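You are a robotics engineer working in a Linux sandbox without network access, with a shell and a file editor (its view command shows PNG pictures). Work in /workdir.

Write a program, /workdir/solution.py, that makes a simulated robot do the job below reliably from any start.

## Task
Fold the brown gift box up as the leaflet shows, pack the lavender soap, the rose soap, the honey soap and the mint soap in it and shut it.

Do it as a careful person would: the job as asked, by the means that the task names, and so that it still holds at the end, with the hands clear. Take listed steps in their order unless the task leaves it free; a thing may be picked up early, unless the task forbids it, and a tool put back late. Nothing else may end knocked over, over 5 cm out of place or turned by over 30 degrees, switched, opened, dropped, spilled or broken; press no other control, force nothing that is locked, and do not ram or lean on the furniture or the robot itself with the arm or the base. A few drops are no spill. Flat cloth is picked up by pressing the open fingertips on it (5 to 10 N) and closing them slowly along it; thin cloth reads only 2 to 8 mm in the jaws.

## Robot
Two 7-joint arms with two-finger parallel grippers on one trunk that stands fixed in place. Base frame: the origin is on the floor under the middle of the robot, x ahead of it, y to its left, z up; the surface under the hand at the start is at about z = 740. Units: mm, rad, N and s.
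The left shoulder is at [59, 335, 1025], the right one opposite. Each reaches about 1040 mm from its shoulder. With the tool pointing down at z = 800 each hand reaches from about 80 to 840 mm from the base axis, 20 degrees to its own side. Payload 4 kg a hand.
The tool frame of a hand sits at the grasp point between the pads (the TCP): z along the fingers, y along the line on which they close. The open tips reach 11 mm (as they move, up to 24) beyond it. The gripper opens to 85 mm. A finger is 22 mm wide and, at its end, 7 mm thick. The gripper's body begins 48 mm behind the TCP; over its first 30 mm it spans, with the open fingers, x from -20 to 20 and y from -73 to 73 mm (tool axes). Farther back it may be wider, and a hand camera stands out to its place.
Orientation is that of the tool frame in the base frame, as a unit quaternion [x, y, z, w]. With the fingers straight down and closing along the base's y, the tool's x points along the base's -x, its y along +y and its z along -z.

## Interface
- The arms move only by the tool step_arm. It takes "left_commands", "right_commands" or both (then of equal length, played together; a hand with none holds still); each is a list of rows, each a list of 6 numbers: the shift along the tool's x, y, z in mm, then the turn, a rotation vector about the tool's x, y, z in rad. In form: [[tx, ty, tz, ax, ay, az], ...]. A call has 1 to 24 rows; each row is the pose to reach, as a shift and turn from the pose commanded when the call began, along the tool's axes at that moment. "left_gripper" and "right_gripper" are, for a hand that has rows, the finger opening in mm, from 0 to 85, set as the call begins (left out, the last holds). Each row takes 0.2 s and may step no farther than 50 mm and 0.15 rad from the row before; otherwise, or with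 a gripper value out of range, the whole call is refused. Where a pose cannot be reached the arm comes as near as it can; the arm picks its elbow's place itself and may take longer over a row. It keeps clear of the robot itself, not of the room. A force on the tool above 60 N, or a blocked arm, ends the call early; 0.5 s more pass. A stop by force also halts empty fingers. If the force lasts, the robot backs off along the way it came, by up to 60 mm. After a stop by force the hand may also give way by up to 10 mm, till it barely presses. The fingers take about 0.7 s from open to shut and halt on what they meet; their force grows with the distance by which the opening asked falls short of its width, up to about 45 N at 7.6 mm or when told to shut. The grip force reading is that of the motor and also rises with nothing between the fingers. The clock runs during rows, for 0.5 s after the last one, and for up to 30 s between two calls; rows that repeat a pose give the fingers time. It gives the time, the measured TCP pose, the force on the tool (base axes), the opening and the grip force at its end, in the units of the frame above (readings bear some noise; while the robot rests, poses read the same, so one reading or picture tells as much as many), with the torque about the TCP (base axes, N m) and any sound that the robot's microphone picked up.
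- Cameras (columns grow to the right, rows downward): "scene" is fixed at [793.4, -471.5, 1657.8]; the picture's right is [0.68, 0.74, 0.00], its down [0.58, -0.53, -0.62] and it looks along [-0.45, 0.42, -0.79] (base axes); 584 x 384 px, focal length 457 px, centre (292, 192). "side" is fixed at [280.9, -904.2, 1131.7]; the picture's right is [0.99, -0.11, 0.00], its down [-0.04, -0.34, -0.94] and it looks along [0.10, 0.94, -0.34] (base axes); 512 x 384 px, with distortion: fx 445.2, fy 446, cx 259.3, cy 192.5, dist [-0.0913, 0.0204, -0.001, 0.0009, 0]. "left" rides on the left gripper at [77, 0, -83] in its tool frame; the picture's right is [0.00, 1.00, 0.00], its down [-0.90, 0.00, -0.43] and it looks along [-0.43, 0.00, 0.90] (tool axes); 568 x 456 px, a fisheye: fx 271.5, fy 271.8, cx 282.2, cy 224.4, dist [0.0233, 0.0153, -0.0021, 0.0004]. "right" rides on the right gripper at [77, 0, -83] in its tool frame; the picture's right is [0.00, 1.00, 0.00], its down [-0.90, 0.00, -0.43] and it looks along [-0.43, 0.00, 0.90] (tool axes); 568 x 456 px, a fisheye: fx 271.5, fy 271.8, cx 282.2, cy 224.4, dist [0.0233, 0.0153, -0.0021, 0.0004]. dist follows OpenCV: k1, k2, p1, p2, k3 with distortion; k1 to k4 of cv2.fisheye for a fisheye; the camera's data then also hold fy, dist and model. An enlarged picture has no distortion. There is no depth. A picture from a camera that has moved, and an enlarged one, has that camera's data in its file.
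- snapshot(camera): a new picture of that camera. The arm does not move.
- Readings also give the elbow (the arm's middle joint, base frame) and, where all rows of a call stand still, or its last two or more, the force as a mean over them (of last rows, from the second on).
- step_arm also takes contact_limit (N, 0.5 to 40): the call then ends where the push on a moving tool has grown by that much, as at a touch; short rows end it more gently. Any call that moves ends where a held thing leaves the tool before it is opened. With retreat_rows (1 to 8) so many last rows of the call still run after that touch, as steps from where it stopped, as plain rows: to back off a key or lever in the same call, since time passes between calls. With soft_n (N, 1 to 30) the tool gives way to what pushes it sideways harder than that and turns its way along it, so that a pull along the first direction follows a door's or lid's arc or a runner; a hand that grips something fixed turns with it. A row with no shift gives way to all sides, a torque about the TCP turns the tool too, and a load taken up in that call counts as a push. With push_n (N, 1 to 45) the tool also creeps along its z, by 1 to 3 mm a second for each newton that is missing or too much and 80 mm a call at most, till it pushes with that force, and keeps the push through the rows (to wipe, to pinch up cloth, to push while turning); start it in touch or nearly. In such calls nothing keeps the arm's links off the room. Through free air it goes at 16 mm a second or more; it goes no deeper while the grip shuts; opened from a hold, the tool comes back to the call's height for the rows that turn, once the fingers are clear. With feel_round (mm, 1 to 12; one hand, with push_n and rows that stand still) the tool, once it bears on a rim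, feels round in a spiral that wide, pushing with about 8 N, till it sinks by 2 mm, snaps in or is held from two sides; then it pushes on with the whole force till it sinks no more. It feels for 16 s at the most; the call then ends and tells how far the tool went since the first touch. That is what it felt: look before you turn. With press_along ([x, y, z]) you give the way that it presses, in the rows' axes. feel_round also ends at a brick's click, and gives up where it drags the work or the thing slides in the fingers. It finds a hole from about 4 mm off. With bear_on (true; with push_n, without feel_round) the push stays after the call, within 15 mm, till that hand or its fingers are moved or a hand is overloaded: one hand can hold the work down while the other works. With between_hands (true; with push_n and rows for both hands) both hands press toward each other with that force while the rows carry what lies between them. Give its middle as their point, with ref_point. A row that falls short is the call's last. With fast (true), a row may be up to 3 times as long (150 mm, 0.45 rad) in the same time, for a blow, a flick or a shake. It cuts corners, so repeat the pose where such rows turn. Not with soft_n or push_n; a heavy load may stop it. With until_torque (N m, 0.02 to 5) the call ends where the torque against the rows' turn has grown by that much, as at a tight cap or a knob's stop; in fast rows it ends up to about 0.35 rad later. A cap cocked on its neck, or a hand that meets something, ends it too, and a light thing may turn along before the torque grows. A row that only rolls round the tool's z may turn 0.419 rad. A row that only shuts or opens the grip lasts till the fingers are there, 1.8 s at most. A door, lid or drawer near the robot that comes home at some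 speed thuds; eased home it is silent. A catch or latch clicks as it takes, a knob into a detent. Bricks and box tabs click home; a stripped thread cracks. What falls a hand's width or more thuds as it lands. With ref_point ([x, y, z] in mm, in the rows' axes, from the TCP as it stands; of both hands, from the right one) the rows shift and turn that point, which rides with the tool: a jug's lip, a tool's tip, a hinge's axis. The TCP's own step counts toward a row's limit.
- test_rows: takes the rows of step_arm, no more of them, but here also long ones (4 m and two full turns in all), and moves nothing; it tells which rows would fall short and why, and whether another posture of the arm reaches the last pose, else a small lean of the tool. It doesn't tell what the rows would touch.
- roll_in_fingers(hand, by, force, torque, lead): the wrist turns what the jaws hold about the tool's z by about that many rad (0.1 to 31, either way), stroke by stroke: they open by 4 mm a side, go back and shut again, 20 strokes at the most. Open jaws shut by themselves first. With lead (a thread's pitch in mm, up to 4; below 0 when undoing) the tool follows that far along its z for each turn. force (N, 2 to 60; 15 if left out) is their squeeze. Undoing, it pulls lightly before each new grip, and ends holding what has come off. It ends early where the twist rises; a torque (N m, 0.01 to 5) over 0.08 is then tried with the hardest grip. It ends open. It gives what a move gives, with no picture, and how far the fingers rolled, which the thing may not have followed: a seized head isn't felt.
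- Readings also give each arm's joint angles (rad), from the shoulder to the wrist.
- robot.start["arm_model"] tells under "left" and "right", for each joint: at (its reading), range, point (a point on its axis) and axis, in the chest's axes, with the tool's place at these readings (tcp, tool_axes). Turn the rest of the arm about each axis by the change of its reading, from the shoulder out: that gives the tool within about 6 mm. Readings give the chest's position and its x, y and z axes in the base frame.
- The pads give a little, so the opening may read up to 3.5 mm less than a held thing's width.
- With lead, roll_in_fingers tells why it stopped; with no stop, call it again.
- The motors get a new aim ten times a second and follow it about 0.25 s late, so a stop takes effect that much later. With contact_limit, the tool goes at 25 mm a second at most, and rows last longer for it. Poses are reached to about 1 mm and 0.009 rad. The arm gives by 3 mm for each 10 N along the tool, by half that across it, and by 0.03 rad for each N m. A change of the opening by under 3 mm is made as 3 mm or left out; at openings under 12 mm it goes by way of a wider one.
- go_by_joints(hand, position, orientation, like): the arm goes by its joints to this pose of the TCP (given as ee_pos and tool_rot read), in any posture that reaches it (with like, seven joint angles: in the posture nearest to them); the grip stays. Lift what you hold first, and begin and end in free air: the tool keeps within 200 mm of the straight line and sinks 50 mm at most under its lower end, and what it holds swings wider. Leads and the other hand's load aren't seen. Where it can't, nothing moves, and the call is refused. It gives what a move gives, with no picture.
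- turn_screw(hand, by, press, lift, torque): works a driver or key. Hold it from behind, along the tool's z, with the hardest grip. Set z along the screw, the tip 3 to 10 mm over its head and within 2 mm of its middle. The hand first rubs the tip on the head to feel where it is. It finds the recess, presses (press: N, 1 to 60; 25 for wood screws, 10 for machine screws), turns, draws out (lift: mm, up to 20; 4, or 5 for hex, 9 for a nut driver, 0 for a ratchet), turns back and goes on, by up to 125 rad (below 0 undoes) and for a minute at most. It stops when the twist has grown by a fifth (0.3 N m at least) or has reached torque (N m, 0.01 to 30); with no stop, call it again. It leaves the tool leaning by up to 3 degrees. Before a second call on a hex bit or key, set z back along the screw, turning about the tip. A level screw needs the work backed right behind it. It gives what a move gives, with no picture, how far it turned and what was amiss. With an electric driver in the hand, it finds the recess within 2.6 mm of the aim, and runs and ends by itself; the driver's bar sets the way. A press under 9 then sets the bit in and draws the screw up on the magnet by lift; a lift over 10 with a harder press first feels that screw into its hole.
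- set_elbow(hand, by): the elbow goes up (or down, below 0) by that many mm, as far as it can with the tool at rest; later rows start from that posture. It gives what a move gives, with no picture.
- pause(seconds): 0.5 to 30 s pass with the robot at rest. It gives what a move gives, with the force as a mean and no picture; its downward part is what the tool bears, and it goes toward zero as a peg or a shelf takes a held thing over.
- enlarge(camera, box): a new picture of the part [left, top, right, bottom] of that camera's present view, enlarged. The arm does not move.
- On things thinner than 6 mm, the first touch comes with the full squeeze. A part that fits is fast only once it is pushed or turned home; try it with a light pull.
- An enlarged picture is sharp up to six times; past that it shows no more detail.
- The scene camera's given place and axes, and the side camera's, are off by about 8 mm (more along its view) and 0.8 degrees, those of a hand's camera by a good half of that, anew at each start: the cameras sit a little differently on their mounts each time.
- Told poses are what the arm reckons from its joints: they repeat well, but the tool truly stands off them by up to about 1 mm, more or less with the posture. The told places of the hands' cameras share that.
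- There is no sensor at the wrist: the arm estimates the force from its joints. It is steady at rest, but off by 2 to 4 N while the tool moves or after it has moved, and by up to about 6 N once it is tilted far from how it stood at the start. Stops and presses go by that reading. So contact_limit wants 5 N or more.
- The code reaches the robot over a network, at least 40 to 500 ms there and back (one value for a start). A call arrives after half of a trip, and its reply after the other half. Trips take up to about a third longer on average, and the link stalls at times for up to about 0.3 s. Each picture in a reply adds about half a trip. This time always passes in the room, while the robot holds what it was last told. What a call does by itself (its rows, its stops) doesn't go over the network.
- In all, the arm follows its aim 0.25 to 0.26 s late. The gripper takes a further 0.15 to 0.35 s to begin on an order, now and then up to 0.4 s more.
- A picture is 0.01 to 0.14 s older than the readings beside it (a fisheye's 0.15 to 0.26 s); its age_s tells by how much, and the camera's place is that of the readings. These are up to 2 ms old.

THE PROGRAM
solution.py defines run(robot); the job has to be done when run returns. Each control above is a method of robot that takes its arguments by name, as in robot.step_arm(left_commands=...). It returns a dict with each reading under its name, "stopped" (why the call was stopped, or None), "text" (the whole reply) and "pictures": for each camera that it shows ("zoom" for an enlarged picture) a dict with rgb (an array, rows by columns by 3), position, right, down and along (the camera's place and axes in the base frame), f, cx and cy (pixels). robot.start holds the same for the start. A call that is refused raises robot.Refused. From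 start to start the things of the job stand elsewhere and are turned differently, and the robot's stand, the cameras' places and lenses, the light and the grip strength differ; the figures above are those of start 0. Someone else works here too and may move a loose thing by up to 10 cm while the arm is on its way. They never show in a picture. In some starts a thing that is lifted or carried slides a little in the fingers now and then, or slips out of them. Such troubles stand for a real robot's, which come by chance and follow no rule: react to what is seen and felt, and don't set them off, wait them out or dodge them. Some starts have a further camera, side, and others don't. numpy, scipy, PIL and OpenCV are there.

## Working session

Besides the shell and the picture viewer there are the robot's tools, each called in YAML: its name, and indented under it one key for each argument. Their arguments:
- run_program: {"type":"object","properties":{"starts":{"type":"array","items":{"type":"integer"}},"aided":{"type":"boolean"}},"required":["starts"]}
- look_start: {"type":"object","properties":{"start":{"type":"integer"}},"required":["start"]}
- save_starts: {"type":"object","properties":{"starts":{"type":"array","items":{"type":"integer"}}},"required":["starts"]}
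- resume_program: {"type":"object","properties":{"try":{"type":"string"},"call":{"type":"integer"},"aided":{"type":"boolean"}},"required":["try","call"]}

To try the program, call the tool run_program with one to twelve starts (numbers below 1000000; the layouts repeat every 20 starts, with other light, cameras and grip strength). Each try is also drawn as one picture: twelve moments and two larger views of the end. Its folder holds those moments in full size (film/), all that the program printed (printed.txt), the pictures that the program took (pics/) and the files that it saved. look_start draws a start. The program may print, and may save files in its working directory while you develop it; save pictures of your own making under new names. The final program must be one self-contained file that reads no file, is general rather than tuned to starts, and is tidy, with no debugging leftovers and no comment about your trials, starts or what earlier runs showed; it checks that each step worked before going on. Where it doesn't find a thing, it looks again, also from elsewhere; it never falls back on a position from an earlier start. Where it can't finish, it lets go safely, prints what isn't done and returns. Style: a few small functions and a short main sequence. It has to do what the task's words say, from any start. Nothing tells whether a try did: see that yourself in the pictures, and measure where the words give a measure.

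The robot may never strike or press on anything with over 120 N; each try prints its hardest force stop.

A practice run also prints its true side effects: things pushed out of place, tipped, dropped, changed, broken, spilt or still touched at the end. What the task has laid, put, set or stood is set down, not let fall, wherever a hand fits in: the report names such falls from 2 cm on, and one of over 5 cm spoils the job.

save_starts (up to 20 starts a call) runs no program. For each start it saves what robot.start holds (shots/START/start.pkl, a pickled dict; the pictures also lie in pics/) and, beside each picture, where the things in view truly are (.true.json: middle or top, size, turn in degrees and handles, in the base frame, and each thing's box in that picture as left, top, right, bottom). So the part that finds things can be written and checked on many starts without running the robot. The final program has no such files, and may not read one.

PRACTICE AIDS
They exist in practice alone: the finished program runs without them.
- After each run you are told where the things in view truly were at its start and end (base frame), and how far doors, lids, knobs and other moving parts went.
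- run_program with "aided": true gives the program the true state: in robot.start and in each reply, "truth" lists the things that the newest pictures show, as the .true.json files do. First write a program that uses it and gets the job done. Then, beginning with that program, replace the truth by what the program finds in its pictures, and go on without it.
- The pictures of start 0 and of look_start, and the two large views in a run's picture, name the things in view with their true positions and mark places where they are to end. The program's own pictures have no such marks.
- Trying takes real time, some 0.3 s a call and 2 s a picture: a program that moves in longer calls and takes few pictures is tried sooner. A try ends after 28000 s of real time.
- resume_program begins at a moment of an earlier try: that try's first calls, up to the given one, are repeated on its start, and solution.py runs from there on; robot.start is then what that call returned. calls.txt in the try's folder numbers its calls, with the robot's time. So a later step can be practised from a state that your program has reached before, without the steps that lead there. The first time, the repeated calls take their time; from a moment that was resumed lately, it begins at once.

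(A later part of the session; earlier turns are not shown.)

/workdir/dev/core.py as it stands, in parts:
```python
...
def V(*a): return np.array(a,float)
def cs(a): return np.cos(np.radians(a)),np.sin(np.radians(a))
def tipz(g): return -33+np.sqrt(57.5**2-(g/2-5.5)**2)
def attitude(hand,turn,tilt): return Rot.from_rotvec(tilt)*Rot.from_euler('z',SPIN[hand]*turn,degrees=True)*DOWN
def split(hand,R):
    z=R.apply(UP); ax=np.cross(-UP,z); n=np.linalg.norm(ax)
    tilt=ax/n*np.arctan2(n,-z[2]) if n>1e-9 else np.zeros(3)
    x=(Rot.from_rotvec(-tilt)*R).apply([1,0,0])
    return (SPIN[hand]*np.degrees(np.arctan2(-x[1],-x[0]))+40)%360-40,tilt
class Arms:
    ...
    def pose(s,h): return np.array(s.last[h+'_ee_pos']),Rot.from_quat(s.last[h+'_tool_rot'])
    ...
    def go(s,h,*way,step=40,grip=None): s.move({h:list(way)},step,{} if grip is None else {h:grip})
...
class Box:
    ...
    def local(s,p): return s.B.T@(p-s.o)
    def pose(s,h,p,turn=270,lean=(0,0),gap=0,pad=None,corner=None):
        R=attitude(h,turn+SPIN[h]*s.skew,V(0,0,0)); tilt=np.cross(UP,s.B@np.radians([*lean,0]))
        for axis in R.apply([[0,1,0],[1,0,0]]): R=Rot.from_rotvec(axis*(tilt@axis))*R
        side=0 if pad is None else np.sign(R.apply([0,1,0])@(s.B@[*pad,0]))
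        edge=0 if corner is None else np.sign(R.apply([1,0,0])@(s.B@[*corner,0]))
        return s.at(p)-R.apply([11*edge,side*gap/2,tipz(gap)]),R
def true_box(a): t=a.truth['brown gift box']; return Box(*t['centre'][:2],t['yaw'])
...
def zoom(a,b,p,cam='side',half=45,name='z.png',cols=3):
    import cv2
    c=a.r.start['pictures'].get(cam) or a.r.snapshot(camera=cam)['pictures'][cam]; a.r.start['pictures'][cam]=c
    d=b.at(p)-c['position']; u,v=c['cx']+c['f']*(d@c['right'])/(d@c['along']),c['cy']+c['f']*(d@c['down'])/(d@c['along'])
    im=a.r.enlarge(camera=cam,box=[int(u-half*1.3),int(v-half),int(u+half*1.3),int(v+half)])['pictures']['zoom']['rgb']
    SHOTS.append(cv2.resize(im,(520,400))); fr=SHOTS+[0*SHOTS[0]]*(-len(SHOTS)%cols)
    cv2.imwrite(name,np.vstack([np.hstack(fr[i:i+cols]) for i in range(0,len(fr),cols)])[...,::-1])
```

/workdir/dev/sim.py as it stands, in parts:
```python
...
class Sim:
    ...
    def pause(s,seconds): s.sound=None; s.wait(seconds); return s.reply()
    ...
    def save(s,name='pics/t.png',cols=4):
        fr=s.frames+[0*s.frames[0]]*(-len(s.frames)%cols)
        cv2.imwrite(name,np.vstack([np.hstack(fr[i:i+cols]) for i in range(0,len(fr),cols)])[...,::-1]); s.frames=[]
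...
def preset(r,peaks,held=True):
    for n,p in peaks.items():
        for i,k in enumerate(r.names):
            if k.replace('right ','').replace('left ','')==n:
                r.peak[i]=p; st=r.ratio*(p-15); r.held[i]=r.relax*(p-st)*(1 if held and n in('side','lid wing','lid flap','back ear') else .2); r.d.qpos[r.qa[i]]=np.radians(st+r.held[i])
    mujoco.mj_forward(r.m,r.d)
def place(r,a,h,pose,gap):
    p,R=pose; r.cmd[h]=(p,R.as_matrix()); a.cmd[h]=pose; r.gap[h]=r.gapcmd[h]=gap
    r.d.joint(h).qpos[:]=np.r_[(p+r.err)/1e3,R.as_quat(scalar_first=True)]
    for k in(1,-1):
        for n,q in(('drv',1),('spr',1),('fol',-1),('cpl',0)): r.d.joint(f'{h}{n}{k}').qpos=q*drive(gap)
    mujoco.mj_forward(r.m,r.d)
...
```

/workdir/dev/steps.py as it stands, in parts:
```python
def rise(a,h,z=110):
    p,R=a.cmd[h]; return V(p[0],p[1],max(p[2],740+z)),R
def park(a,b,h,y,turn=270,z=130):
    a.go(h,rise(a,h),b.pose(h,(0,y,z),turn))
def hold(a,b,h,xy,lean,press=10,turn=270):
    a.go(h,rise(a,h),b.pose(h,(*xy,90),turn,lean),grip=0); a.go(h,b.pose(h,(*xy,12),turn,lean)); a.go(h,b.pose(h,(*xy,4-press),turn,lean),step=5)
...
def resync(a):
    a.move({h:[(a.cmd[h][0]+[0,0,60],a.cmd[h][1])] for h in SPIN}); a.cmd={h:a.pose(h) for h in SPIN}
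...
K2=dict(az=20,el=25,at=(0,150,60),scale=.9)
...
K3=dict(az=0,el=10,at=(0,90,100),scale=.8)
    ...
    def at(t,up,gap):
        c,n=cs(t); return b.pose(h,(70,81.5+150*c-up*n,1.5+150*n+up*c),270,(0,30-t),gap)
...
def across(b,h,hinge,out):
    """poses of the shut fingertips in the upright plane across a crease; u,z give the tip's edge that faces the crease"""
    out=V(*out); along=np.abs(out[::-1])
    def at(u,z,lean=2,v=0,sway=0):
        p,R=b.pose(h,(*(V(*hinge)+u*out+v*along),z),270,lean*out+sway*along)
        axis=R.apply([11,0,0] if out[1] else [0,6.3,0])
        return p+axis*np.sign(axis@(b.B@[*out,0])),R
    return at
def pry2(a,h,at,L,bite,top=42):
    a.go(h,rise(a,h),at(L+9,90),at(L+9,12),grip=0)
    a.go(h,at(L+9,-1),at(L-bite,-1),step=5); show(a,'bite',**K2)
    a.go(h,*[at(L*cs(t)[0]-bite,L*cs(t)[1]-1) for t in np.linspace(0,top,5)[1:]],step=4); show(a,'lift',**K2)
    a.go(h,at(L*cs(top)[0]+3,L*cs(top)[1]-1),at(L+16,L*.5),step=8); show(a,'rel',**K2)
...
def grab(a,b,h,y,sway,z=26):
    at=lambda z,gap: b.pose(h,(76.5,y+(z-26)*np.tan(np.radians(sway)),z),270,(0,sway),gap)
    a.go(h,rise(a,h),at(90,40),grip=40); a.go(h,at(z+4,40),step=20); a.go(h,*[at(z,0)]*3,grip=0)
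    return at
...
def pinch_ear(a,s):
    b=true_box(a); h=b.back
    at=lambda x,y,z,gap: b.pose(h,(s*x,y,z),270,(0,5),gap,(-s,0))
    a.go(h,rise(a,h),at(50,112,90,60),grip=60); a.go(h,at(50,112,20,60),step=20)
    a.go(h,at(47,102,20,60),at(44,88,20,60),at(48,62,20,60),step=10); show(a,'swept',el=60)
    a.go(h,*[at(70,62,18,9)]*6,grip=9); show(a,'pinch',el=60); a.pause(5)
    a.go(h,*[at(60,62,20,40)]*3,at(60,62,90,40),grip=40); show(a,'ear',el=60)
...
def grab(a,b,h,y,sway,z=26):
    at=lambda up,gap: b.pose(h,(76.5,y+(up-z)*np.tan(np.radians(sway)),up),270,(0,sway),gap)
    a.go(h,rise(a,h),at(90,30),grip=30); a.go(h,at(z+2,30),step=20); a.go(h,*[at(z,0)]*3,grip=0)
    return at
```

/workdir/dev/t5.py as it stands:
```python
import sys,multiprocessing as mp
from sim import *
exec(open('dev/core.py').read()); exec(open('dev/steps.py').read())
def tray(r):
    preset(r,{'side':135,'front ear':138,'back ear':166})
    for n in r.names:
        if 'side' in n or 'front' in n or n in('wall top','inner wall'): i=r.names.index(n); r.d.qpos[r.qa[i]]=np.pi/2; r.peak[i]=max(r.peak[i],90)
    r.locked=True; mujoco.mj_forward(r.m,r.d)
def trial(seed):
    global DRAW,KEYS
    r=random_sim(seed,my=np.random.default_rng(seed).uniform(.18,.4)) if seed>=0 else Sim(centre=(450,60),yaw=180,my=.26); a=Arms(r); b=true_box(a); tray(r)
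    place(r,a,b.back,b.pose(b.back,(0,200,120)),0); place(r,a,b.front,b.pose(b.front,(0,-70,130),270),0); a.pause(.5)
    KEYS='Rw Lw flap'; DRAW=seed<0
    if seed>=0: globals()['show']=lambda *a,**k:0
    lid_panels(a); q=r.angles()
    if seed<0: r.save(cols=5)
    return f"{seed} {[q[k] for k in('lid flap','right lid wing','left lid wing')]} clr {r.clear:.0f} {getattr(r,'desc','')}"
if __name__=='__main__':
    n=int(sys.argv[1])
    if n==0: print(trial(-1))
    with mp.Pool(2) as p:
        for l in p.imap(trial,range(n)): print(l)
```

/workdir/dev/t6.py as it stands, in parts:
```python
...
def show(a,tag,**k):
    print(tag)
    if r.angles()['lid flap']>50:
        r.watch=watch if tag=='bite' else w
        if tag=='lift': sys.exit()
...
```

View /workdir/runs/030_start0/z.png

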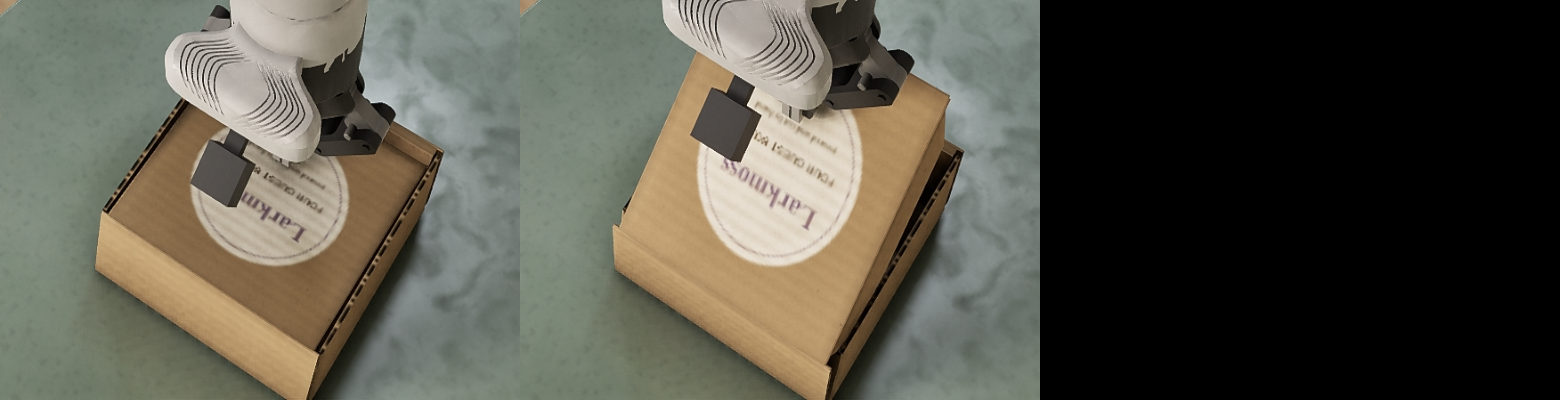

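View /workdir/start0/pics/000_scene.png

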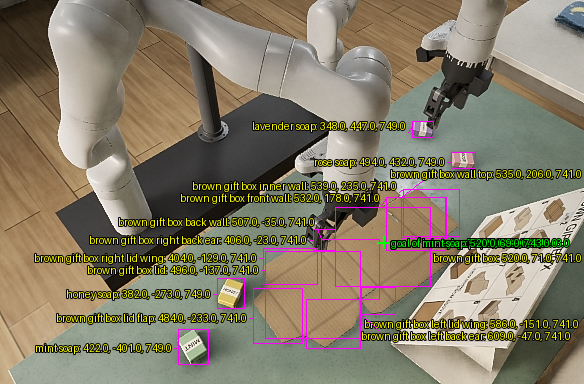

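```bash
cd /workdir && cat >> dev/steps.py <<'E'
def raise_wall(a,b,start):
    h=b.back; at=across(b,h,(0,81.5),(0,1))
    back=lambda t,r,l: at(r*cs(t)[0],1.5+r*cs(t)[1],l)
    a.go(h,rise(a,h,250 if start else 110),at(265,240 if start else 100,40),back(start+4.5,245,48),grip=0)
    path=[(4.5,214,48),(15,213,48),(30,212,45),(45,212,40),(60,212,32),(75,211,25),(86,205,20),(89,175,20)]
    for p in path:
        if p[0]>=start: a.go(h,back(*p),step=12); show(a,f'wall{p[0]}',**K3)
    return back
def shut(a):
    b=true_box(a); h,k=b.back,b.front; at=across(b,h,(0,81.5),(0,1))
    wall=grab(a,b,k,-30,-32,30); a.go(k,wall(27,0)); show(a,'grab',**K3)
    raise_wall(a,b,30)
    def arc(t,r=115,lean=20): c,n=cs(90+t); return at(r*c+1.5*n,52.5+r*n-1.5*c,lean)
    for t in(15,35): a.go(h,arc(t),step=10); show(a,f'lid{t}',**K3)
    p,R=a.cmd[k]; a.go(k,*[(p,R)]*3,grip=30); a.go(k,(p-R.apply([0,0,120]),R),b.pose(k,(0,-200,190),180),step=30); show(a,'free',**K3)
    for t,r,l in((50,100,25),(62,80,30)): a.go(h,arc(t,r,l),step=8); show(a,f'lid{t}',**K3)
    tuck(a,b)
def tuck(a,b):
    h,k=b.back,b.front; at=across(b,h,(0,81.5),(0,1)); G=64
    f=lambda y,z,l=0: b.pose(k,(0,y,z),180,(0,l),G,(0,-1))
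    a.go(k,f(-125,160,-15),f(-122,112,-12),grip=G); a.go(k,f(-115,100,-8),step=8); show(a,'take',**K3)
    a.go(h,at(30,110,30),at(25,42,25),step=20); a.go(h,at(-4,42,25),step=6); show(a,'stop',**K3)
    for p in((-100,98,-4),(-88,92,0),(-78,87,0),(-70,84,0),(-66,83,0),(-68,70,-6),(-71,60,-10)): a.go(k,f(*p),step=6); show(a,str(p),**K3)
    a.go(k,f(-85,62,-10),f(-90,130,0),step=10); show(a,'tucked',**K3)
    g=lambda z: b.pose(k,(0,-50,z),180)
    a.go(k,*[g(130)]*2,g(95),grip=0); a.go(k,g(50),step=5); show(a,'home',**K3); a.pause(8)
    a.go(k,g(120),step=10); show(a,'off',**K3); a.go(h,at(25,42,25),at(30,130,25),step=10); show(a,'clear',**K3); a.pause(10); show(a,'end',**K3)
E
cat > dev/t4.py <<'E'
exec(open('dev/t5.py').read().split("def trial")[0])
r=Sim(centre=(450,60),yaw=180,my=.26,soaps=[(450+x,60+y,90) for x in(-28,28) for y in(-33,27)],mu_table=.45); a=Arms(r); b=true_box(a); tray(r); preset(r,{'lid wing':162}); preset(r,{'lid flap':100},False)
place(r,a,b.back,b.pose(b.back,(0,340,230)),0); place(r,a,b.front,b.pose(b.front,(0,-70,130),270),0); a.pause(.5)
KEYS='bw lid Rw Lw flap Lbe'; zoom=lambda *a:0
preset(r,{"back wall":100}); shut(a); r.save(cols=6)
E
time python dev/t4.py
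```

```text
6s grab Lbe=98 bw=42 lid=-1 Rw=96 Lw=96 flap=48 | 451.0 57.0 -179.4  F [-0. -4. 11.] [ 0. -0.  0.] touch {'left:pad>right side': 23} clear 99 
10s wall30 Lbe=98 bw=42 lid=-1 Rw=96 Lw=96 flap=48 | 451.0 57.0 -179.4  F [-0. -3.  9.] [0. 0. 0.] touch {'left:pad>right side': 22} clear 99 
11s wall45 Lbe=98 bw=45 lid=-0 Rw=96 Lw=96 flap=49 | 451.0 57.0 -179.4  F [-0. -3.  8.] [-0.  0.  0.] touch {'left:pad>right side': 22} clear 99 
13s wall60 Lbe=98 bw=58 lid=2 Rw=96 Lw=96 flap=50 | 451.0 57.0 -179.4  F [ 0. -3.  7.] [0. 0. 0.] touch {'left:pad>right side': 22, 'right:pad>lid flap': 1} clear 99 
14s wall75 Lbe=98 bw=72 lid=4 Rw=96 Lw=96 flap=50 | 451.0 57.0 -179.4  F [ 0. -2.  7.] [0. 0. 0.] touch {'left:pad>right side': 22, 'right:pad>lid flap': 2} clear 99 
16s wall86 Lbe=98 bw=83 lid=6 Rw=96 Lw=96 flap=49 | 451.0 57.0 -179.3  F [ 0. -2.  6.] [0. 1. 2.] touch {'left:pad>right side': 22, 'right:pad>lid flap': 3} clear 99 
17s wall89 Lbe=98 bw=61 lid=40 Rw=96 Lw=96 flap=49 | 451.0 56.0 -179.3  F [ 0. -2.  6.] [-0.  0.  0.] touch {'left:pad>right side': 22, 'right:pad>lid flap': 2, 'right:pad>lid': 14} clear 99 
18s lid15 Lbe=98 bw=69 lid=46 Rw=96 Lw=96 flap=49 | 451.0 56.0 -179.3  F [ 0. -2.  6.] [0. 0. 0.] touch {'left:pad>right side': 22, 'right:pad>lid': 1} clear 99 
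20s lid35 Lbe=104 bw=80 lid=49 Rw=98 Lw=95 flap=49 | 451.0 56.0 -179.9  F [-1. -2.  5.] [0. 1. 2.] touch {'left:pad>right side': 40, 'right:pad>lid': 7} clear 72 
26s free Lbe=98 bw=80 lid=49 Rw=96 Lw=96 flap=49 | 452.0 57.0 -179.9  F [ 0.  0. -0.] [-0.  0.  0.] touch {'left:pad>right side': 23, 'right:pad>lid': 3} clear 72 
27s lid50 Lbe=99 bw=87 lid=55 Rw=96 Lw=96 flap=49 | 453.0 59.0 -180.0  F [0. 0. 0.] [-0.  0.  1.] touch {'right:pad>lid': 9} clear 99 
29s lid62 Lbe=98 bw=90 lid=62 Rw=96 Lw=96 flap=49 | 454.0 60.0 179.9  F [ 0.  0. -0.] [-0.  0.  2.] touch {'right:pad>lid': 3} clear 99 
31s take Lbe=98 bw=90 lid=67 Rw=96 Lw=96 flap=49 | 455.0 61.0 179.7  F [-0.  0.  1.] [-0. -0.  0.] touch {'right:pad>lid': 3, 'left:pad>lid flap': 2, 'left:pad>lid': 1} clear 51 
36s stop Lbe=99 bw=90 lid=66 Rw=96 Lw=96 flap=49 | 456.0 65.0 179.5  F [-0.  0.  1.] [-0.  1.  0.] touch {'left:pad>lid': 1, 'right:pad>back wall': 1} clear 51 
37s (-100, 98, -4) Lbe=98 bw=90 lid=66 Rw=96 Lw=96 flap=49 | 456.0 65.0 179.4  F [-0.  0.  1.] [-0.  0.  0.] touch {'left:pad>lid': 1, 'right:pad>back wall': 1} clear 83 
38s (-88, 92, 0) Lbe=98 bw=90 lid=70 Rw=96 Lw=96 flap=58 | 457.0 65.0 179.5  F [-0. -1.  1.] [-0.  1.  0.] touch {'left:pad>lid': 1, 'left:pad>lid flap': 1, 'right:pad>back wall': 2} clear 65 
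39s (-78, 87, 0) Lbe=95 bw=89 lid=72 Rw=96 Lw=96 flap=75 | 457.0 65.0 179.7  F [-0. -3.  2.] [-1.  3.  0.] touch {'left:pad>lid': 2, 'left:pad>lid flap': 4, 'right:pad>back wall': 4} clear 57 
40s (-70, 84, 0) Lbe=93 bw=88 lid=72 Rw=96 Lw=96 flap=90 | 457.0 64.0 179.9  F [-0. -6.  3.] [-1.  5. -0.] touch {'right:pad>back wall': 6, 'left:pad>lid flap': 5, 'left:pad>lid': 5} clear 51 
41s (-66, 83, 0) Lbe=91 bw=88 lid=73 Rw=96 Lw=96 flap=99 | 458.0 63.0 179.9  F [-0. -7.  3.] [-1.  6. -0.] touch {'right:pad>back wall': 6, 'left:pad>lid': 6, 'left:pad>lid flap': 4} clear 48 
42s (-68, 70, -6) Lbe=91 bw=89 lid=77 Rw=96 Lw=96 flap=100 | 458.0 63.0 179.9  F [-0. -7.  2.] [-1.  6. -0.] touch {'right:pad>back wall': 5, 'left:pad>lid': 2, 'left:pad>lid flap': 4} clear 48 
43s (-71, 60, -10) Lbe=92 bw=89 lid=80 Rw=96 Lw=96 flap=96 | 458.0 63.0 179.9  F [-0. -6.  1.] [-1.  6. -0.] touch {'right:pad>back wall': 5, 'left:pad>lid flap': 6} clear 60 
45s tucked Lbe=90 bw=89 lid=81 Rw=96 Lw=96 flap=94 | 458.0 66.0 179.8  F [-0.  0. -0.] [-0.  0.  0.] touch {'right:pad>back wall': 5, 'left:pad>lid flap': 3} clear 70 
49s home Lbe=91 bw=90 lid=92 Rw=96 Lw=96 flap=87 | 458.0 66.0 179.7  F [-0. -0.  1.] [-0.  0.  0.] touch {'left:pad>lid': 2} clear 64 
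59s off Lbe=91 bw=90 lid=92 Rw=96 Lw=96 flap=87 | 459.0 66.0 179.6  F [-0. -0. -0.] [-0.  0.  0.] touch {'left:pad>lid': 1} clear 64 
62s clear Lbe=91 bw=90 lid=92 Rw=96 Lw=96 flap=87 | 459.0 66.0 179.6  F [-0. -0. -0.] [ 0. -0. -0.] touch {} clear 72 
72s end Lbe=91 bw=90 lid=92 Rw=96 Lw=96 flap=87 | 460.0 67.0 179.5  F [-0. -0. -0.] [-0. -0. -0.] touch {} clear 99 
real	0m19.163s
user	0m19.117s
sys	0m0.136s
```

View /workdir/pics/t.png

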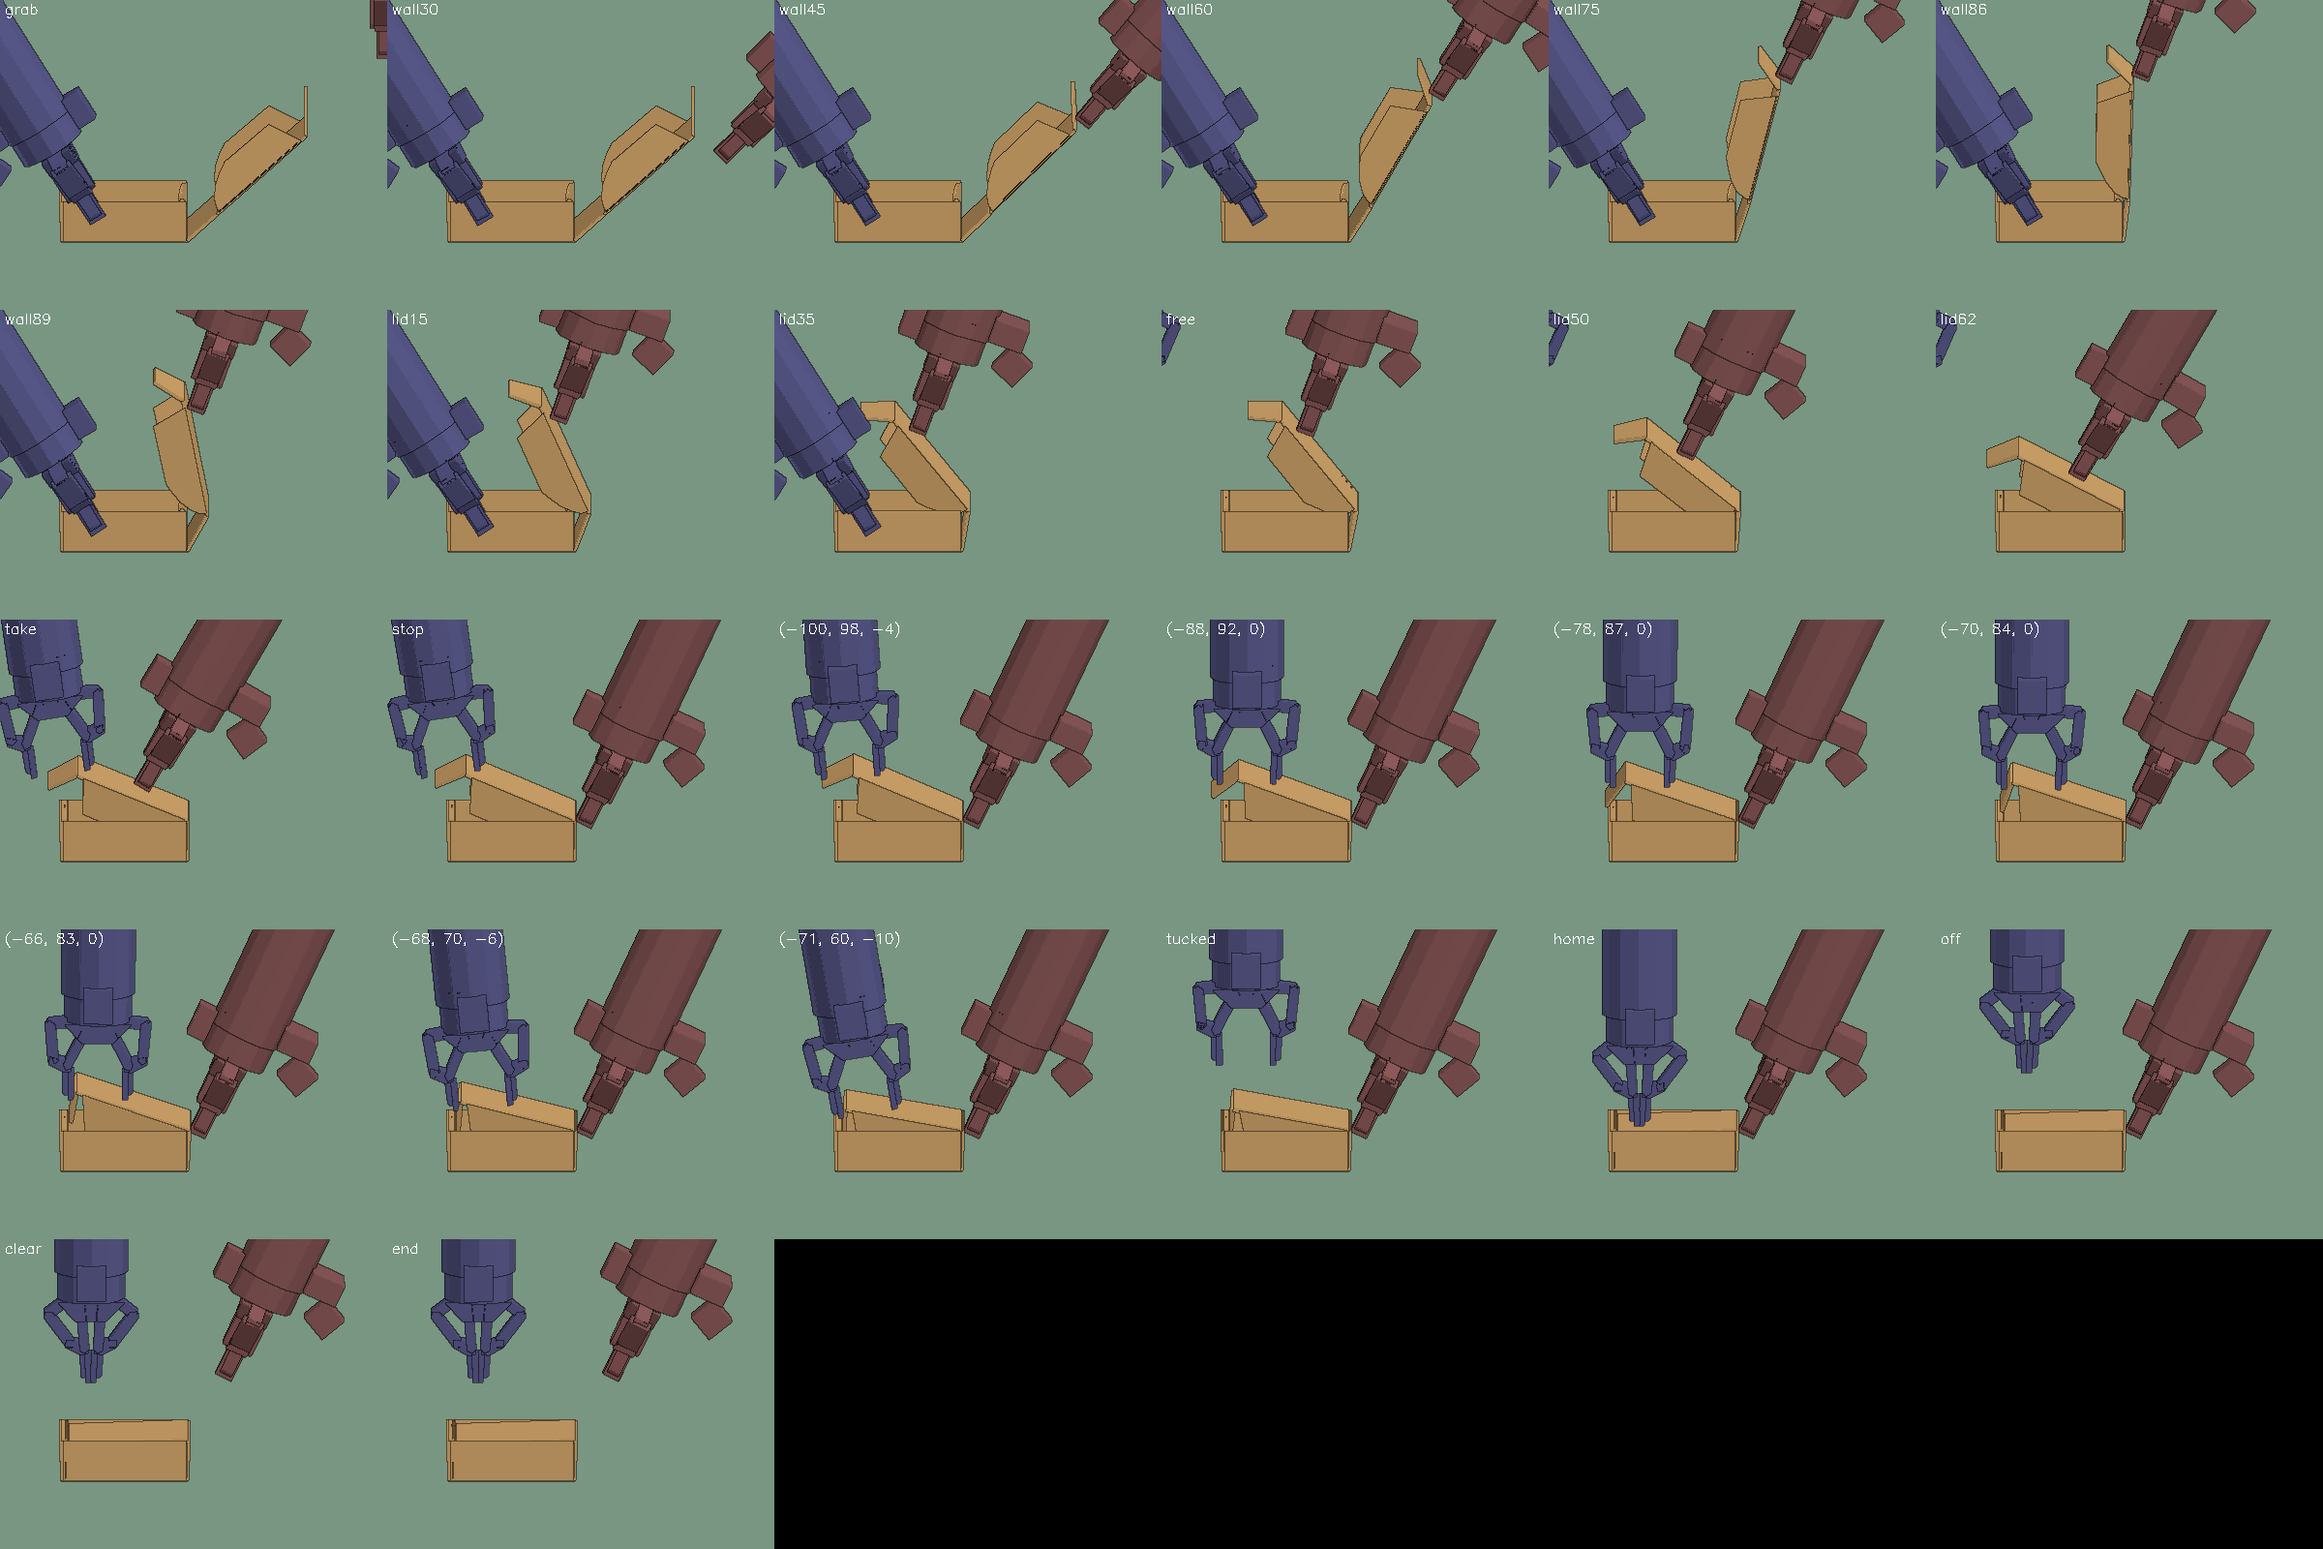

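```bash
cd /workdir && cat >> dev/steps.py <<'E'
def crease2(a,h,at,L,peak,step,v=0,sway=0,wait=8):
    k=dict(lean=12,v=v,sway=sway); r=L-10
    def arc(t):
        c,n=cs(t); off=step*np.clip((135-t)/50,0,1)
        return at(L*c+off-2,L*n-10,**k) if t<75 else at(r*c+(1.5+off)*n,2+r*n-1.5*c,**k)
    a.go(h,at(L+16,20,**k),at(L+12,5,**k),step=15)
    a.go(h,*[arc(t) for t in[20,30,45,60,*range(80,peak-5,15),peak]],step=8); show(a,'over',**K2)
    if wait: a.pause(wait)
    a.go(h,*[arc(t) for t in range(peak-15,80,-15)],at(36,L-7,**k),at(40,100,**k),step=12); show(a,'done',**K2)
def behind(b):
    at=across(b,b.back,(0,81.5),(0,1))
    return at,lambda t,r,l: at(r*cs(t)[0],1.5+r*cs(t)[1],l)
def back_wall(a):
    b=true_box(a); h,k=b.back,b.front; at,back=behind(b)
    hold(a,b,k,(0,-15),(0,-26),10); b=true_box(a); at,back=behind(b)
    a.go(h,rise(a,h),at(265,100,40),at(250,19,48),grip=0)
    path=[(4.5,214,48),(15,213,48),(30,212,45),(45,212,40),(60,212,32),(75,211,25),(88,210,20)]
    for p in path: a.go(h,back(*p),step=12); show(a,f'wall{p[0]}',**K3)
    a.pause(5); a.go(h,*[back(*p) for p in path[5:1:-1]],at(230,240,30),step=20); show(a,'rest',**K3)
    a.go(k,rise(a,k,230))
def shut(a):
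    b=true_box(a); h,k=b.back,b.front; at,back=behind(b)
    wall=grab(a,b,k,-30,-32,30); a.go(k,wall(27,0)); show(a,'grab',**K3)
    a.go(h,rise(a,h,250),at(240,240,30),at(240,100,45),back(25,190,48),grip=0)
    for p in((45,180,48),(60,180,42),(75,180,35),(89,180,28)): a.go(h,back(*p),step=12); show(a,f'wall{p[0]}',**K3)
    def arc(t,r=128,lean=25): c,n=cs(90+t); return at(r*c+1.5*n,52.5+r*n-1.5*c,lean)
    for t in(15,33): a.go(h,arc(t),step=10); show(a,f'lid{t}',**K3)
    p,R=a.cmd[k]; a.go(k,*[(p,R)]*3,grip=30); a.go(k,(p-R.apply([0,0,120]),R),b.pose(k,(0,-200,190),180),step=30); show(a,'free',**K3)
    for t,r,l in((50,115,25),(62,90,30)): a.go(h,arc(t,r,l),step=8); show(a,f'lid{t}',**K3)
    tuck(a,b)
def pack(a):
    for name,xy in(('lavender',(1,1)),('honey',(-1,1)),('rose',(1,-1)),('mint',(-1,-1))):
        b=true_box(a); t=a.truth[name+' soap']; h='left' if t['centre'][1]>0 else 'right'
        def on(z):
            t=a.truth[name+' soap']; turn=(SPIN[h]*t['yaw']-120)%180+120
            return V(*t['centre'][:2],740+z+tipz(40)),attitude(h,turn,V(0,0,0))
        a.go(h,rise(a,h,260),on(250),on(100),grip=70); a.go(h,on(40)); a.go(h,on(9),step=15); a.go(h,*[on(9)]*4,grip=36); print(a.last[h+'_finger_gap'],a.last[h+'_grip_force'])
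        at=lambda z: b.pose(h,(28.5*xy[0],3+30*xy[1],z),270,gap=40); up=on(250)
        a.go(h,up,at(250),at(30)); a.go(h,at(12.5),step=6); show(a,name); a.go(h,*[at(12.5)]*3,grip=47); a.go(h,at(60),at(250),up,step=30)
        print(b.local(V(*a.truth[name+' soap']['centre'])))
def lid_panels(a):
    b=true_box(a); h=b.back
    park(a,b,h,340); hold(a,b,b.front,(0,190),(0,-26),12)
    b=true_box(a); pry2(a,h,across(b,h,(0,285.6),(0,1)),42.4,11)
    b=true_box(a); crease2(a,h,across(b,h,(0,285.6),(0,1)),42.4,100,0,wait=0)
    for s in(1,-1):
        b=true_box(a); park(a,b,h,340); hold(a,b,b.front,(-s*25,190),(0,-26),12)
        b=true_box(a); at=across(b,h,(s*72,205),(s,0))
        a.go(h,at(60,110,2,90)); pry2(a,h,at,43.5,16)
        b=true_box(a); at=across(b,h,(s*72,205),(s,0))
        crease2(a,h,at,43.5,163,6,35,5 if s>0 else 18)
    park(a,b,h,300)
E
cat > dev/r1.py <<'E'
def run(robot):
    global KEYS
    a=Arms(robot); resync(a); KEYS='Rw Lw flap Rbe Lbe bw lid'
    lid_panels(a); b=true_box(a); hold(a,b,b.front,(0,-15),(0,-26),10)
    for s in(1,-1): pinch_ear(a,s)
    park(a,b,b.back,260)
    back_wall(a); pack(a); shut(a); zoom(a,b,(0,0,40),'scene',45)
E
cat dev/core.py dev/steps.py dev/r1.py > solution.py; python dev/t4.py | cut -c1-150 | sed -n '2,12p;$p'; sed -n '108,118p' runs/029_start0/calls.txt | cut -c1-200; head -12 runs/029_start0/printed.txt
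```

```text
10s wall45 Lbe=98 bw=46 lid=-0 Rw=96 Lw=96 flap=48 | 451.0 57.0 -179.4  F [-0. -3.  8.] [-0.  0. -0.] touch {'left:pad>right side': 22} clear 99 
12s wall60 Lbe=98 bw=60 lid=2 Rw=96 Lw=96 flap=48 | 451.0 57.0 -179.4  F [ 0. -3.  8.] [ 0.  0. -0.] touch {'left:pad>right side': 22, 'right:pad>lid'
13s wall75 Lbe=98 bw=74 lid=4 Rw=96 Lw=96 flap=48 | 451.0 57.0 -179.4  F [ 0. -2.  7.] [ 0.  0. -0.] touch {'left:pad>right side': 22, 'right:pad>lid'
15s wall89 Lbe=98 bw=87 lid=5 Rw=96 Lw=96 flap=48 | 451.0 57.0 -179.4  F [ 0. -2.  7.] [ 0.  1. -0.] touch {'left:pad>right side': 22, 'right:pad>lid'
16s lid15 Lbe=100 bw=90 lid=15 Rw=96 Lw=96 flap=48 | 451.0 57.0 -179.2  F [-0. -2.  6.] [ 0.  2. -0.] touch {'left:pad>right side': 23, 'right:pad>lid
18s lid33 Lbe=100 bw=90 lid=33 Rw=96 Lw=96 flap=49 | 451.0 57.0 -179.3  F [-0. -2.  6.] [0. 1. 0.] touch {'left:pad>right side': 36, 'right:pad>lid': 
24s free Lbe=99 bw=90 lid=33 Rw=96 Lw=96 flap=49 | 451.0 58.0 -179.3  F [ 0. -0. -0.] [-0.  1.  1.] touch {'left:pad>right side': 14, 'right:pad>lid':
25s lid50 Lbe=99 bw=90 lid=50 Rw=96 Lw=96 flap=49 | 452.0 58.0 -179.4  F [0. 0. 0.] [-0.  0.  1.] touch {'right:pad>lid': 2} clear 99 
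27s lid62 Lbe=99 bw=90 lid=62 Rw=96 Lw=96 flap=49 | 453.0 59.0 -179.6  F [ 0.  0. -0.] [-0.  0.  2.] touch {'right:pad>lid': 2} clear 99 
30s take Lbe=98 bw=90 lid=67 Rw=96 Lw=96 flap=49 | 454.0 61.0 -179.8  F [-0.  0.  1.] [-0.  0.  0.] touch {'right:pad>lid': 2, 'left:pad>lid flap': 2,
34s stop Lbe=99 bw=90 lid=66 Rw=96 Lw=96 flap=49 | 455.0 65.0 179.9  F [-0.  0.  1.] [-0.  1.  0.] touch {'left:pad>lid': 1, 'right:pad>back wall': 2}
70s end Lbe=91 bw=90 lid=92 Rw=96 Lw=96 flap=87 | 459.0 67.0 179.5  F [-0. -0. -0.] [-0. -0. -0.] touch {} clear 99 
108 205.2 s step_arm
109 206.2 s step_arm
110 207.0 s step_arm
111 207.9 s step_arm
112 208.7 s step_arm
113 209.8 s step_arm
114 211.9 s step_arm
115 213.1 s step_arm
116 216.1 s step_arm
117 218.5 s step_arm
118 219.5 s step_arm
   NOTE ['heard: click, click'] None
206s seat53 fw=90 top=81 in=98 | 460.0 103.0 176.0  F [ 2. -1.  8.] [-2. -1. 12.] 
207s seat50 fw=90 top=81 in=98 | 460.0 103.0 176.0  F [ 2. -3. 12.] [-2. -2. 12.] 
208s seat47 fw=90 top=83 in=96 | 460.0 103.0 176.0  F [ 4. -3. 17.] [-2. -2. 12.] 
209s seat44 fw=90 top=87 in=92 | 460.0 103.0 176.0  F [ 6. -2. 24.] [-2. -1. 11.] 
213s free fw=89 top=88 in=92 | 460.0 103.0 176.0  F [-0. -2.  2.] [-2. -2. -2.] 
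225s bite Rw=0 Lw=0 flap=-0 | 463.0 104.0 176.0  F [  7. -10.  29.] [-1. 18.  5.] 
227s lift Rw=0 Lw=0 flap=46 | 463.0 105.0 176.0  F [  7. -11.  29.] [ 2. 15. 10.] 
229s rel Rw=0 Lw=0 flap=19 | 464.0 104.0 176.0  F [  6. -10.  30.] [-1. -2. -1.] 
236s over Rw=0 Lw=0 flap=168 | 464.0 104.0 176.0  F [  6. -10.  29.] [-2. -1. -0.] 
249s done Rw=0 Lw=0 flap=100 | 464.0 104.0 176.0  F [  6. -10.  29.] [-1. -2. -3.] 
259s bite Rw=-0 Lw=0 flap=100 | 469.0 101.0 176.0  F [-2. -1. 21.] [13.  0.  7.] 
```

resume_program:
  try: "029_start0"
  call: 115
  aided: true

```text
start 0: the program ran to its end; ended at 552 s after 138 calls; force stops 0; side effects: none; picture: runs/031_start0/film.png
truly, at the start (base frame, mm): brown gift box middle [520.0, 71.0, 741.0], turned 173.0 degrees; lavender soap middle [348.0, 447.0, 749.0], turned -146.0 degrees; brown gift box inside top [520.0, 69.0, 743.0], turned 173.0 degrees; rose soap middle [494.0, 432.0, 749.0], turned -138.0 degrees; honey soap middle [382.0, -273.0, 749.0], turned -62.0 degrees; mint soap middle [422.0, -401.0, 749.0], turned 173.0 degrees; brown gift box lid middle [496.0, -137.0, 741.0], turned to 0.0 degrees (shut 90.0, open 0.0); brown gift box left lid wing middle [586.0, -151.0, 741.0], turned to 0.0 degrees (shut 90.0, open 0.0); brown gift box back wall middle [507.0, -35.0, 741.0], turned to -0.0 degrees (shut 90.0, open 0.0); brown gift box left back ear middle [609.0, -47.0, 741.0], turned to 0.0 degrees (shut 90.0, open 0.0); brown gift box lid flap middle [484.0, -233.0, 741.0], turned to 0.0 degrees (shut 90.0, open 0.0); brown gift box right lid wing middle [404.0, -129.0, 741.0], turned to 0.0 degrees (shut 90.0, open 0.0); brown gift box inner wall middle [539.0, 235.0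, 741.0], turned to 0.0 degrees (shut 90.0, open 0.0); brown gift box wall top middle [535.0, 206.0, 741.0], turned to -0.0 degrees (shut 90.0, open 0.0); brown gift box right back ear middle [406.0, -23.0, 741.0], turned to 0.0 degrees (shut 90.0, open 0.0); brown gift box front wall middle [532.0, 178.0, 741.0], turned to -0.0 degrees (shut 90.0, open 0.0)
truly, at the end (base frame, mm): brown gift box middle [470.0, 111.0, 741.0], turned 177.0 degrees; lavender soap middle [439.0, 79.0, 752.0], turned -93.0 degrees; brown gift box inside top [469.0, 109.0, 743.0], turned 177.0 degrees; rose soap middle [441.0, 138.0, 752.0], turned -93.0 degrees; honey soap middle [498.0, 77.0, 752.0], turned -93.0 degrees; mint soap middle [500.0, 135.0, 752.0], turned 87.0 degrees; brown gift box wall top middle [473.0, 189.0, 793.0], turned to 87.6 degrees (shut 90.0, open 0.0); brown gift box lid middle [469.0, 104.0, 790.0], turned to 94.0 degrees (shut 90.0, open 0.0); brown gift box lid flap middle [473.0, 181.0, 767.0], turned to 85.7 degrees (shut 90.0, open 0.0); brown gift box inner wall middle [473.0, 185.0, 768.0], turned to 91.5 degrees (shut 90.0, open 0.0); brown gift box front wall middle [473.0, 193.0, 767.0], turned to 89.4 degrees (shut 90.0, open 0.0); brown gift box back wall middle [466.0, 28.0, 767.0], turned to 87.7 degrees (shut 90.0, open 0.0); brown gift box right lid wing middle [399.0, 110.0, 770.0], turned to 94.6 degrees (shut 90.0, open 0.0); brown gift box left lid wing middle [538.0, 103.0, 771.0], turned to 98.1 degrees (shut 90.0, open 0.0); brown gift box right back ear middle [418.0, 35.0, 767.0], turned to 90.9 degrees (shut 90.0, open 0.0); brown gift box left back ear middle [514.0, 31.0, 767.0], turned to 90.4 degrees (shut 90.0, open 0.0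)
truly, parts that move: brown gift box lid turns from 90 (shut) to 0 (open) degrees: 0 at the start, 0 to 94 on the way, 94 at the end; brown gift box left lid wing turns from 90 (shut) to 0 (open) degrees: 0 at the start, 0 to 165.4 on the way, 98.1 at the end; brown gift box back wall turns from 90 (shut) to 0 (open) degrees: -0 at the start, -0 to 90.8 on the way, 87.7 at the end; brown gift box left back ear turns from 90 (shut) to 0 (open) degrees: 0 at the start, 0 to 167.3 on the way, 90.4 at the end; brown gift box lid flap turns from 90 (shut) to 0 (open) degrees: 0 at the start, 0 to 105.7 on the way, 85.7 at the end; brown gift box right lid wing turns from 90 (shut) to 0 (open) degrees: 0 at the start, 0 to 159.8 on the way, 94.6 at the end; brown gift box inner wall turns from 90 (shut) to 0 (open) degrees: 0 at the start, 0 to 101.3 on the way, 91.5 at the end; brown gift box wall top turns from 90 (shut) to 0 (open) degrees: -0 at the start, -0 to 87.7 on the way, 87.6 at the end
488s wall60 Rbe=100 Lbe=100? bw=16? lid=25 Rw=95 Lw=98 flap=48 | 469.0 102.0 177.0  F [ 2. -2.  9.] [-1. -2. -2.] 
490s wall75 Rbe=100 Lbe=100? bw=16? lid=30 Rw=95 Lw=98 flap=48 | 469.0 102.0 177.0  F [ 2. -1.  9.] [-2. -0. -2.] 
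492s wall89 Rbe=100 Lbe=100? bw=16? lid=33 Rw=95 Lw=98 flap=48 | 469.0 102.0 177.0  F [ 2. -1.  9.] [-0.  1. -2.] 
493s lid15 Rbe=100 Lbe=100? bw=16? lid=33 Rw=95 Lw=98 flap=48 | 469.0 102.0 177.0  F [ 2. -1. 10.] [-1. -2. -1.] 
495s lid33 Rbe=100 Lbe=100? bw=16? lid=32 Rw=95 Lw=98 flap=48 | 469.0 102.0 177.0  F [ 2. -2.  9.] [-1.  0. -1.] 
502s free Rbe=100 Lbe=100 bw=91 lid=32 Rw=95 Lw=98 flap=48 | 469.0 102.0 177.0  F [ 1. -1.  1.] [-1.  0. -0.] 
504s lid50 Rbe=100 Lbe=100 bw=91 lid=49 Rw=95 Lw=98 flap=48 | 469.0 103.0 177.0  F [ 0. -1.  1.] [-2. -1.  0.] 
505s lid62 Rbe=100 Lbe=100 bw=91 lid=60 Rw=95 Lw=98 flap=48 | 469.0 103.0 177.0  F [ 1. -1.  1.] [-0. -1. -1.] 
508s take Rbe=98 Lbe=100? bw=89 lid=69 Rw=95 Lw=98 flap=48 | 469.0 96.0 177.0  F [-1. -0.  2.] [-0. -1. -2.] 
512s stop Rbe=98 Lbe=97 bw=91 lid=66 Rw=95 Lw=98? flap=48 | 469.0 107.0 177.0  F [-1. -0.  1.] [-0.  1. -0.] 
514s (-100, 98, -4) Rbe=98 Lbe=97 bw=91 lid=66 Rw=95 Lw=98? flap=50 | 470.0 108.0 177.0  F [-1. -1.  3.] [-0.  0.  0.] 
515s (-88, 92, 0) Rbe=98 Lbe=97 bw=90 lid=69 Rw=95 Lw=98 flap=58 | 470.0 108.0 177.0  F [-1. -2.  4.] [-0.  1.  0.] 
516s (-78, 87, 0) Rbe=98 Lbe=97 bw=89 lid=71 Rw=95 Lw=98 flap=75 | 470.0 108.0 177.0  F [-1. -4.  5.] [-0.  2. -0.] 
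517s (-70, 84, 0) Rbe=98 Lbe=97 bw=86 lid=73 Rw=95 Lw=98 flap=91 | 470.0 108.0 177.0  F [-2. -5.  5.] [0. 4. 2.] 
518s (-66, 83, 0) Rbe=97 Lbe=96 bw=86 lid=73 Rw=95 Lw=98 flap=102 | 470.0 108.0 177.0  F [-1. -6.  6.] [0. 4. 1.] 
519s (-68, 70, -6) Rbe=96 Lbe=95 bw=87 lid=78 Rw=95 Lw=98 flap=106 | 470.0 108.0 177.0  F [-1. -4.  6.] [-0.  2.  0.] 
520s (-71, 60, -10) Rbe=96 Lbe=95 bw=88 lid=81 Rw=95 Lw=98? flap=103 | 470.0 108.0 177.0  F [-1. -2.  3.] [-0.  1. -0.] 
522s tucked Rbe=96 Lbe=95 bw=87 lid=81 Rw=95 Lw=98 flap=93 | 470.0 111.0 177.0  F [-1. -1.  2.] [ 0. -1. -1.] 
527s home Rbe=91 Lbe=90 bw=88 lid=94 Rw=95 Lw=98? flap=86 | 470.0 111.0 177.0  F [-2. -3.  2.] [-0. -1. -1.] 
537s off Rbe=91 Lbe=90 bw=88 lid=94 Rw=95 Lw=98 flap=86 | 470.0 111.0 177.0  F [-1. -2.  1.] [-0. -1. -1.] 
541s clear Rbe=91 Lbe=90? bw=88 lid=94 Rw=95 Lw=98 flap=86 | 470.0 111.0 177.0  F [-1. -2.  1.] [ 2. -2. -1.] 
552s end Rbe=91 Lbe=90? bw=88 lid=94 Rw=95 Lw=98 flap=86 | 470.0 111.0 177.0  F [-1. -2.  1.] [ 2. -2. -1.]
```

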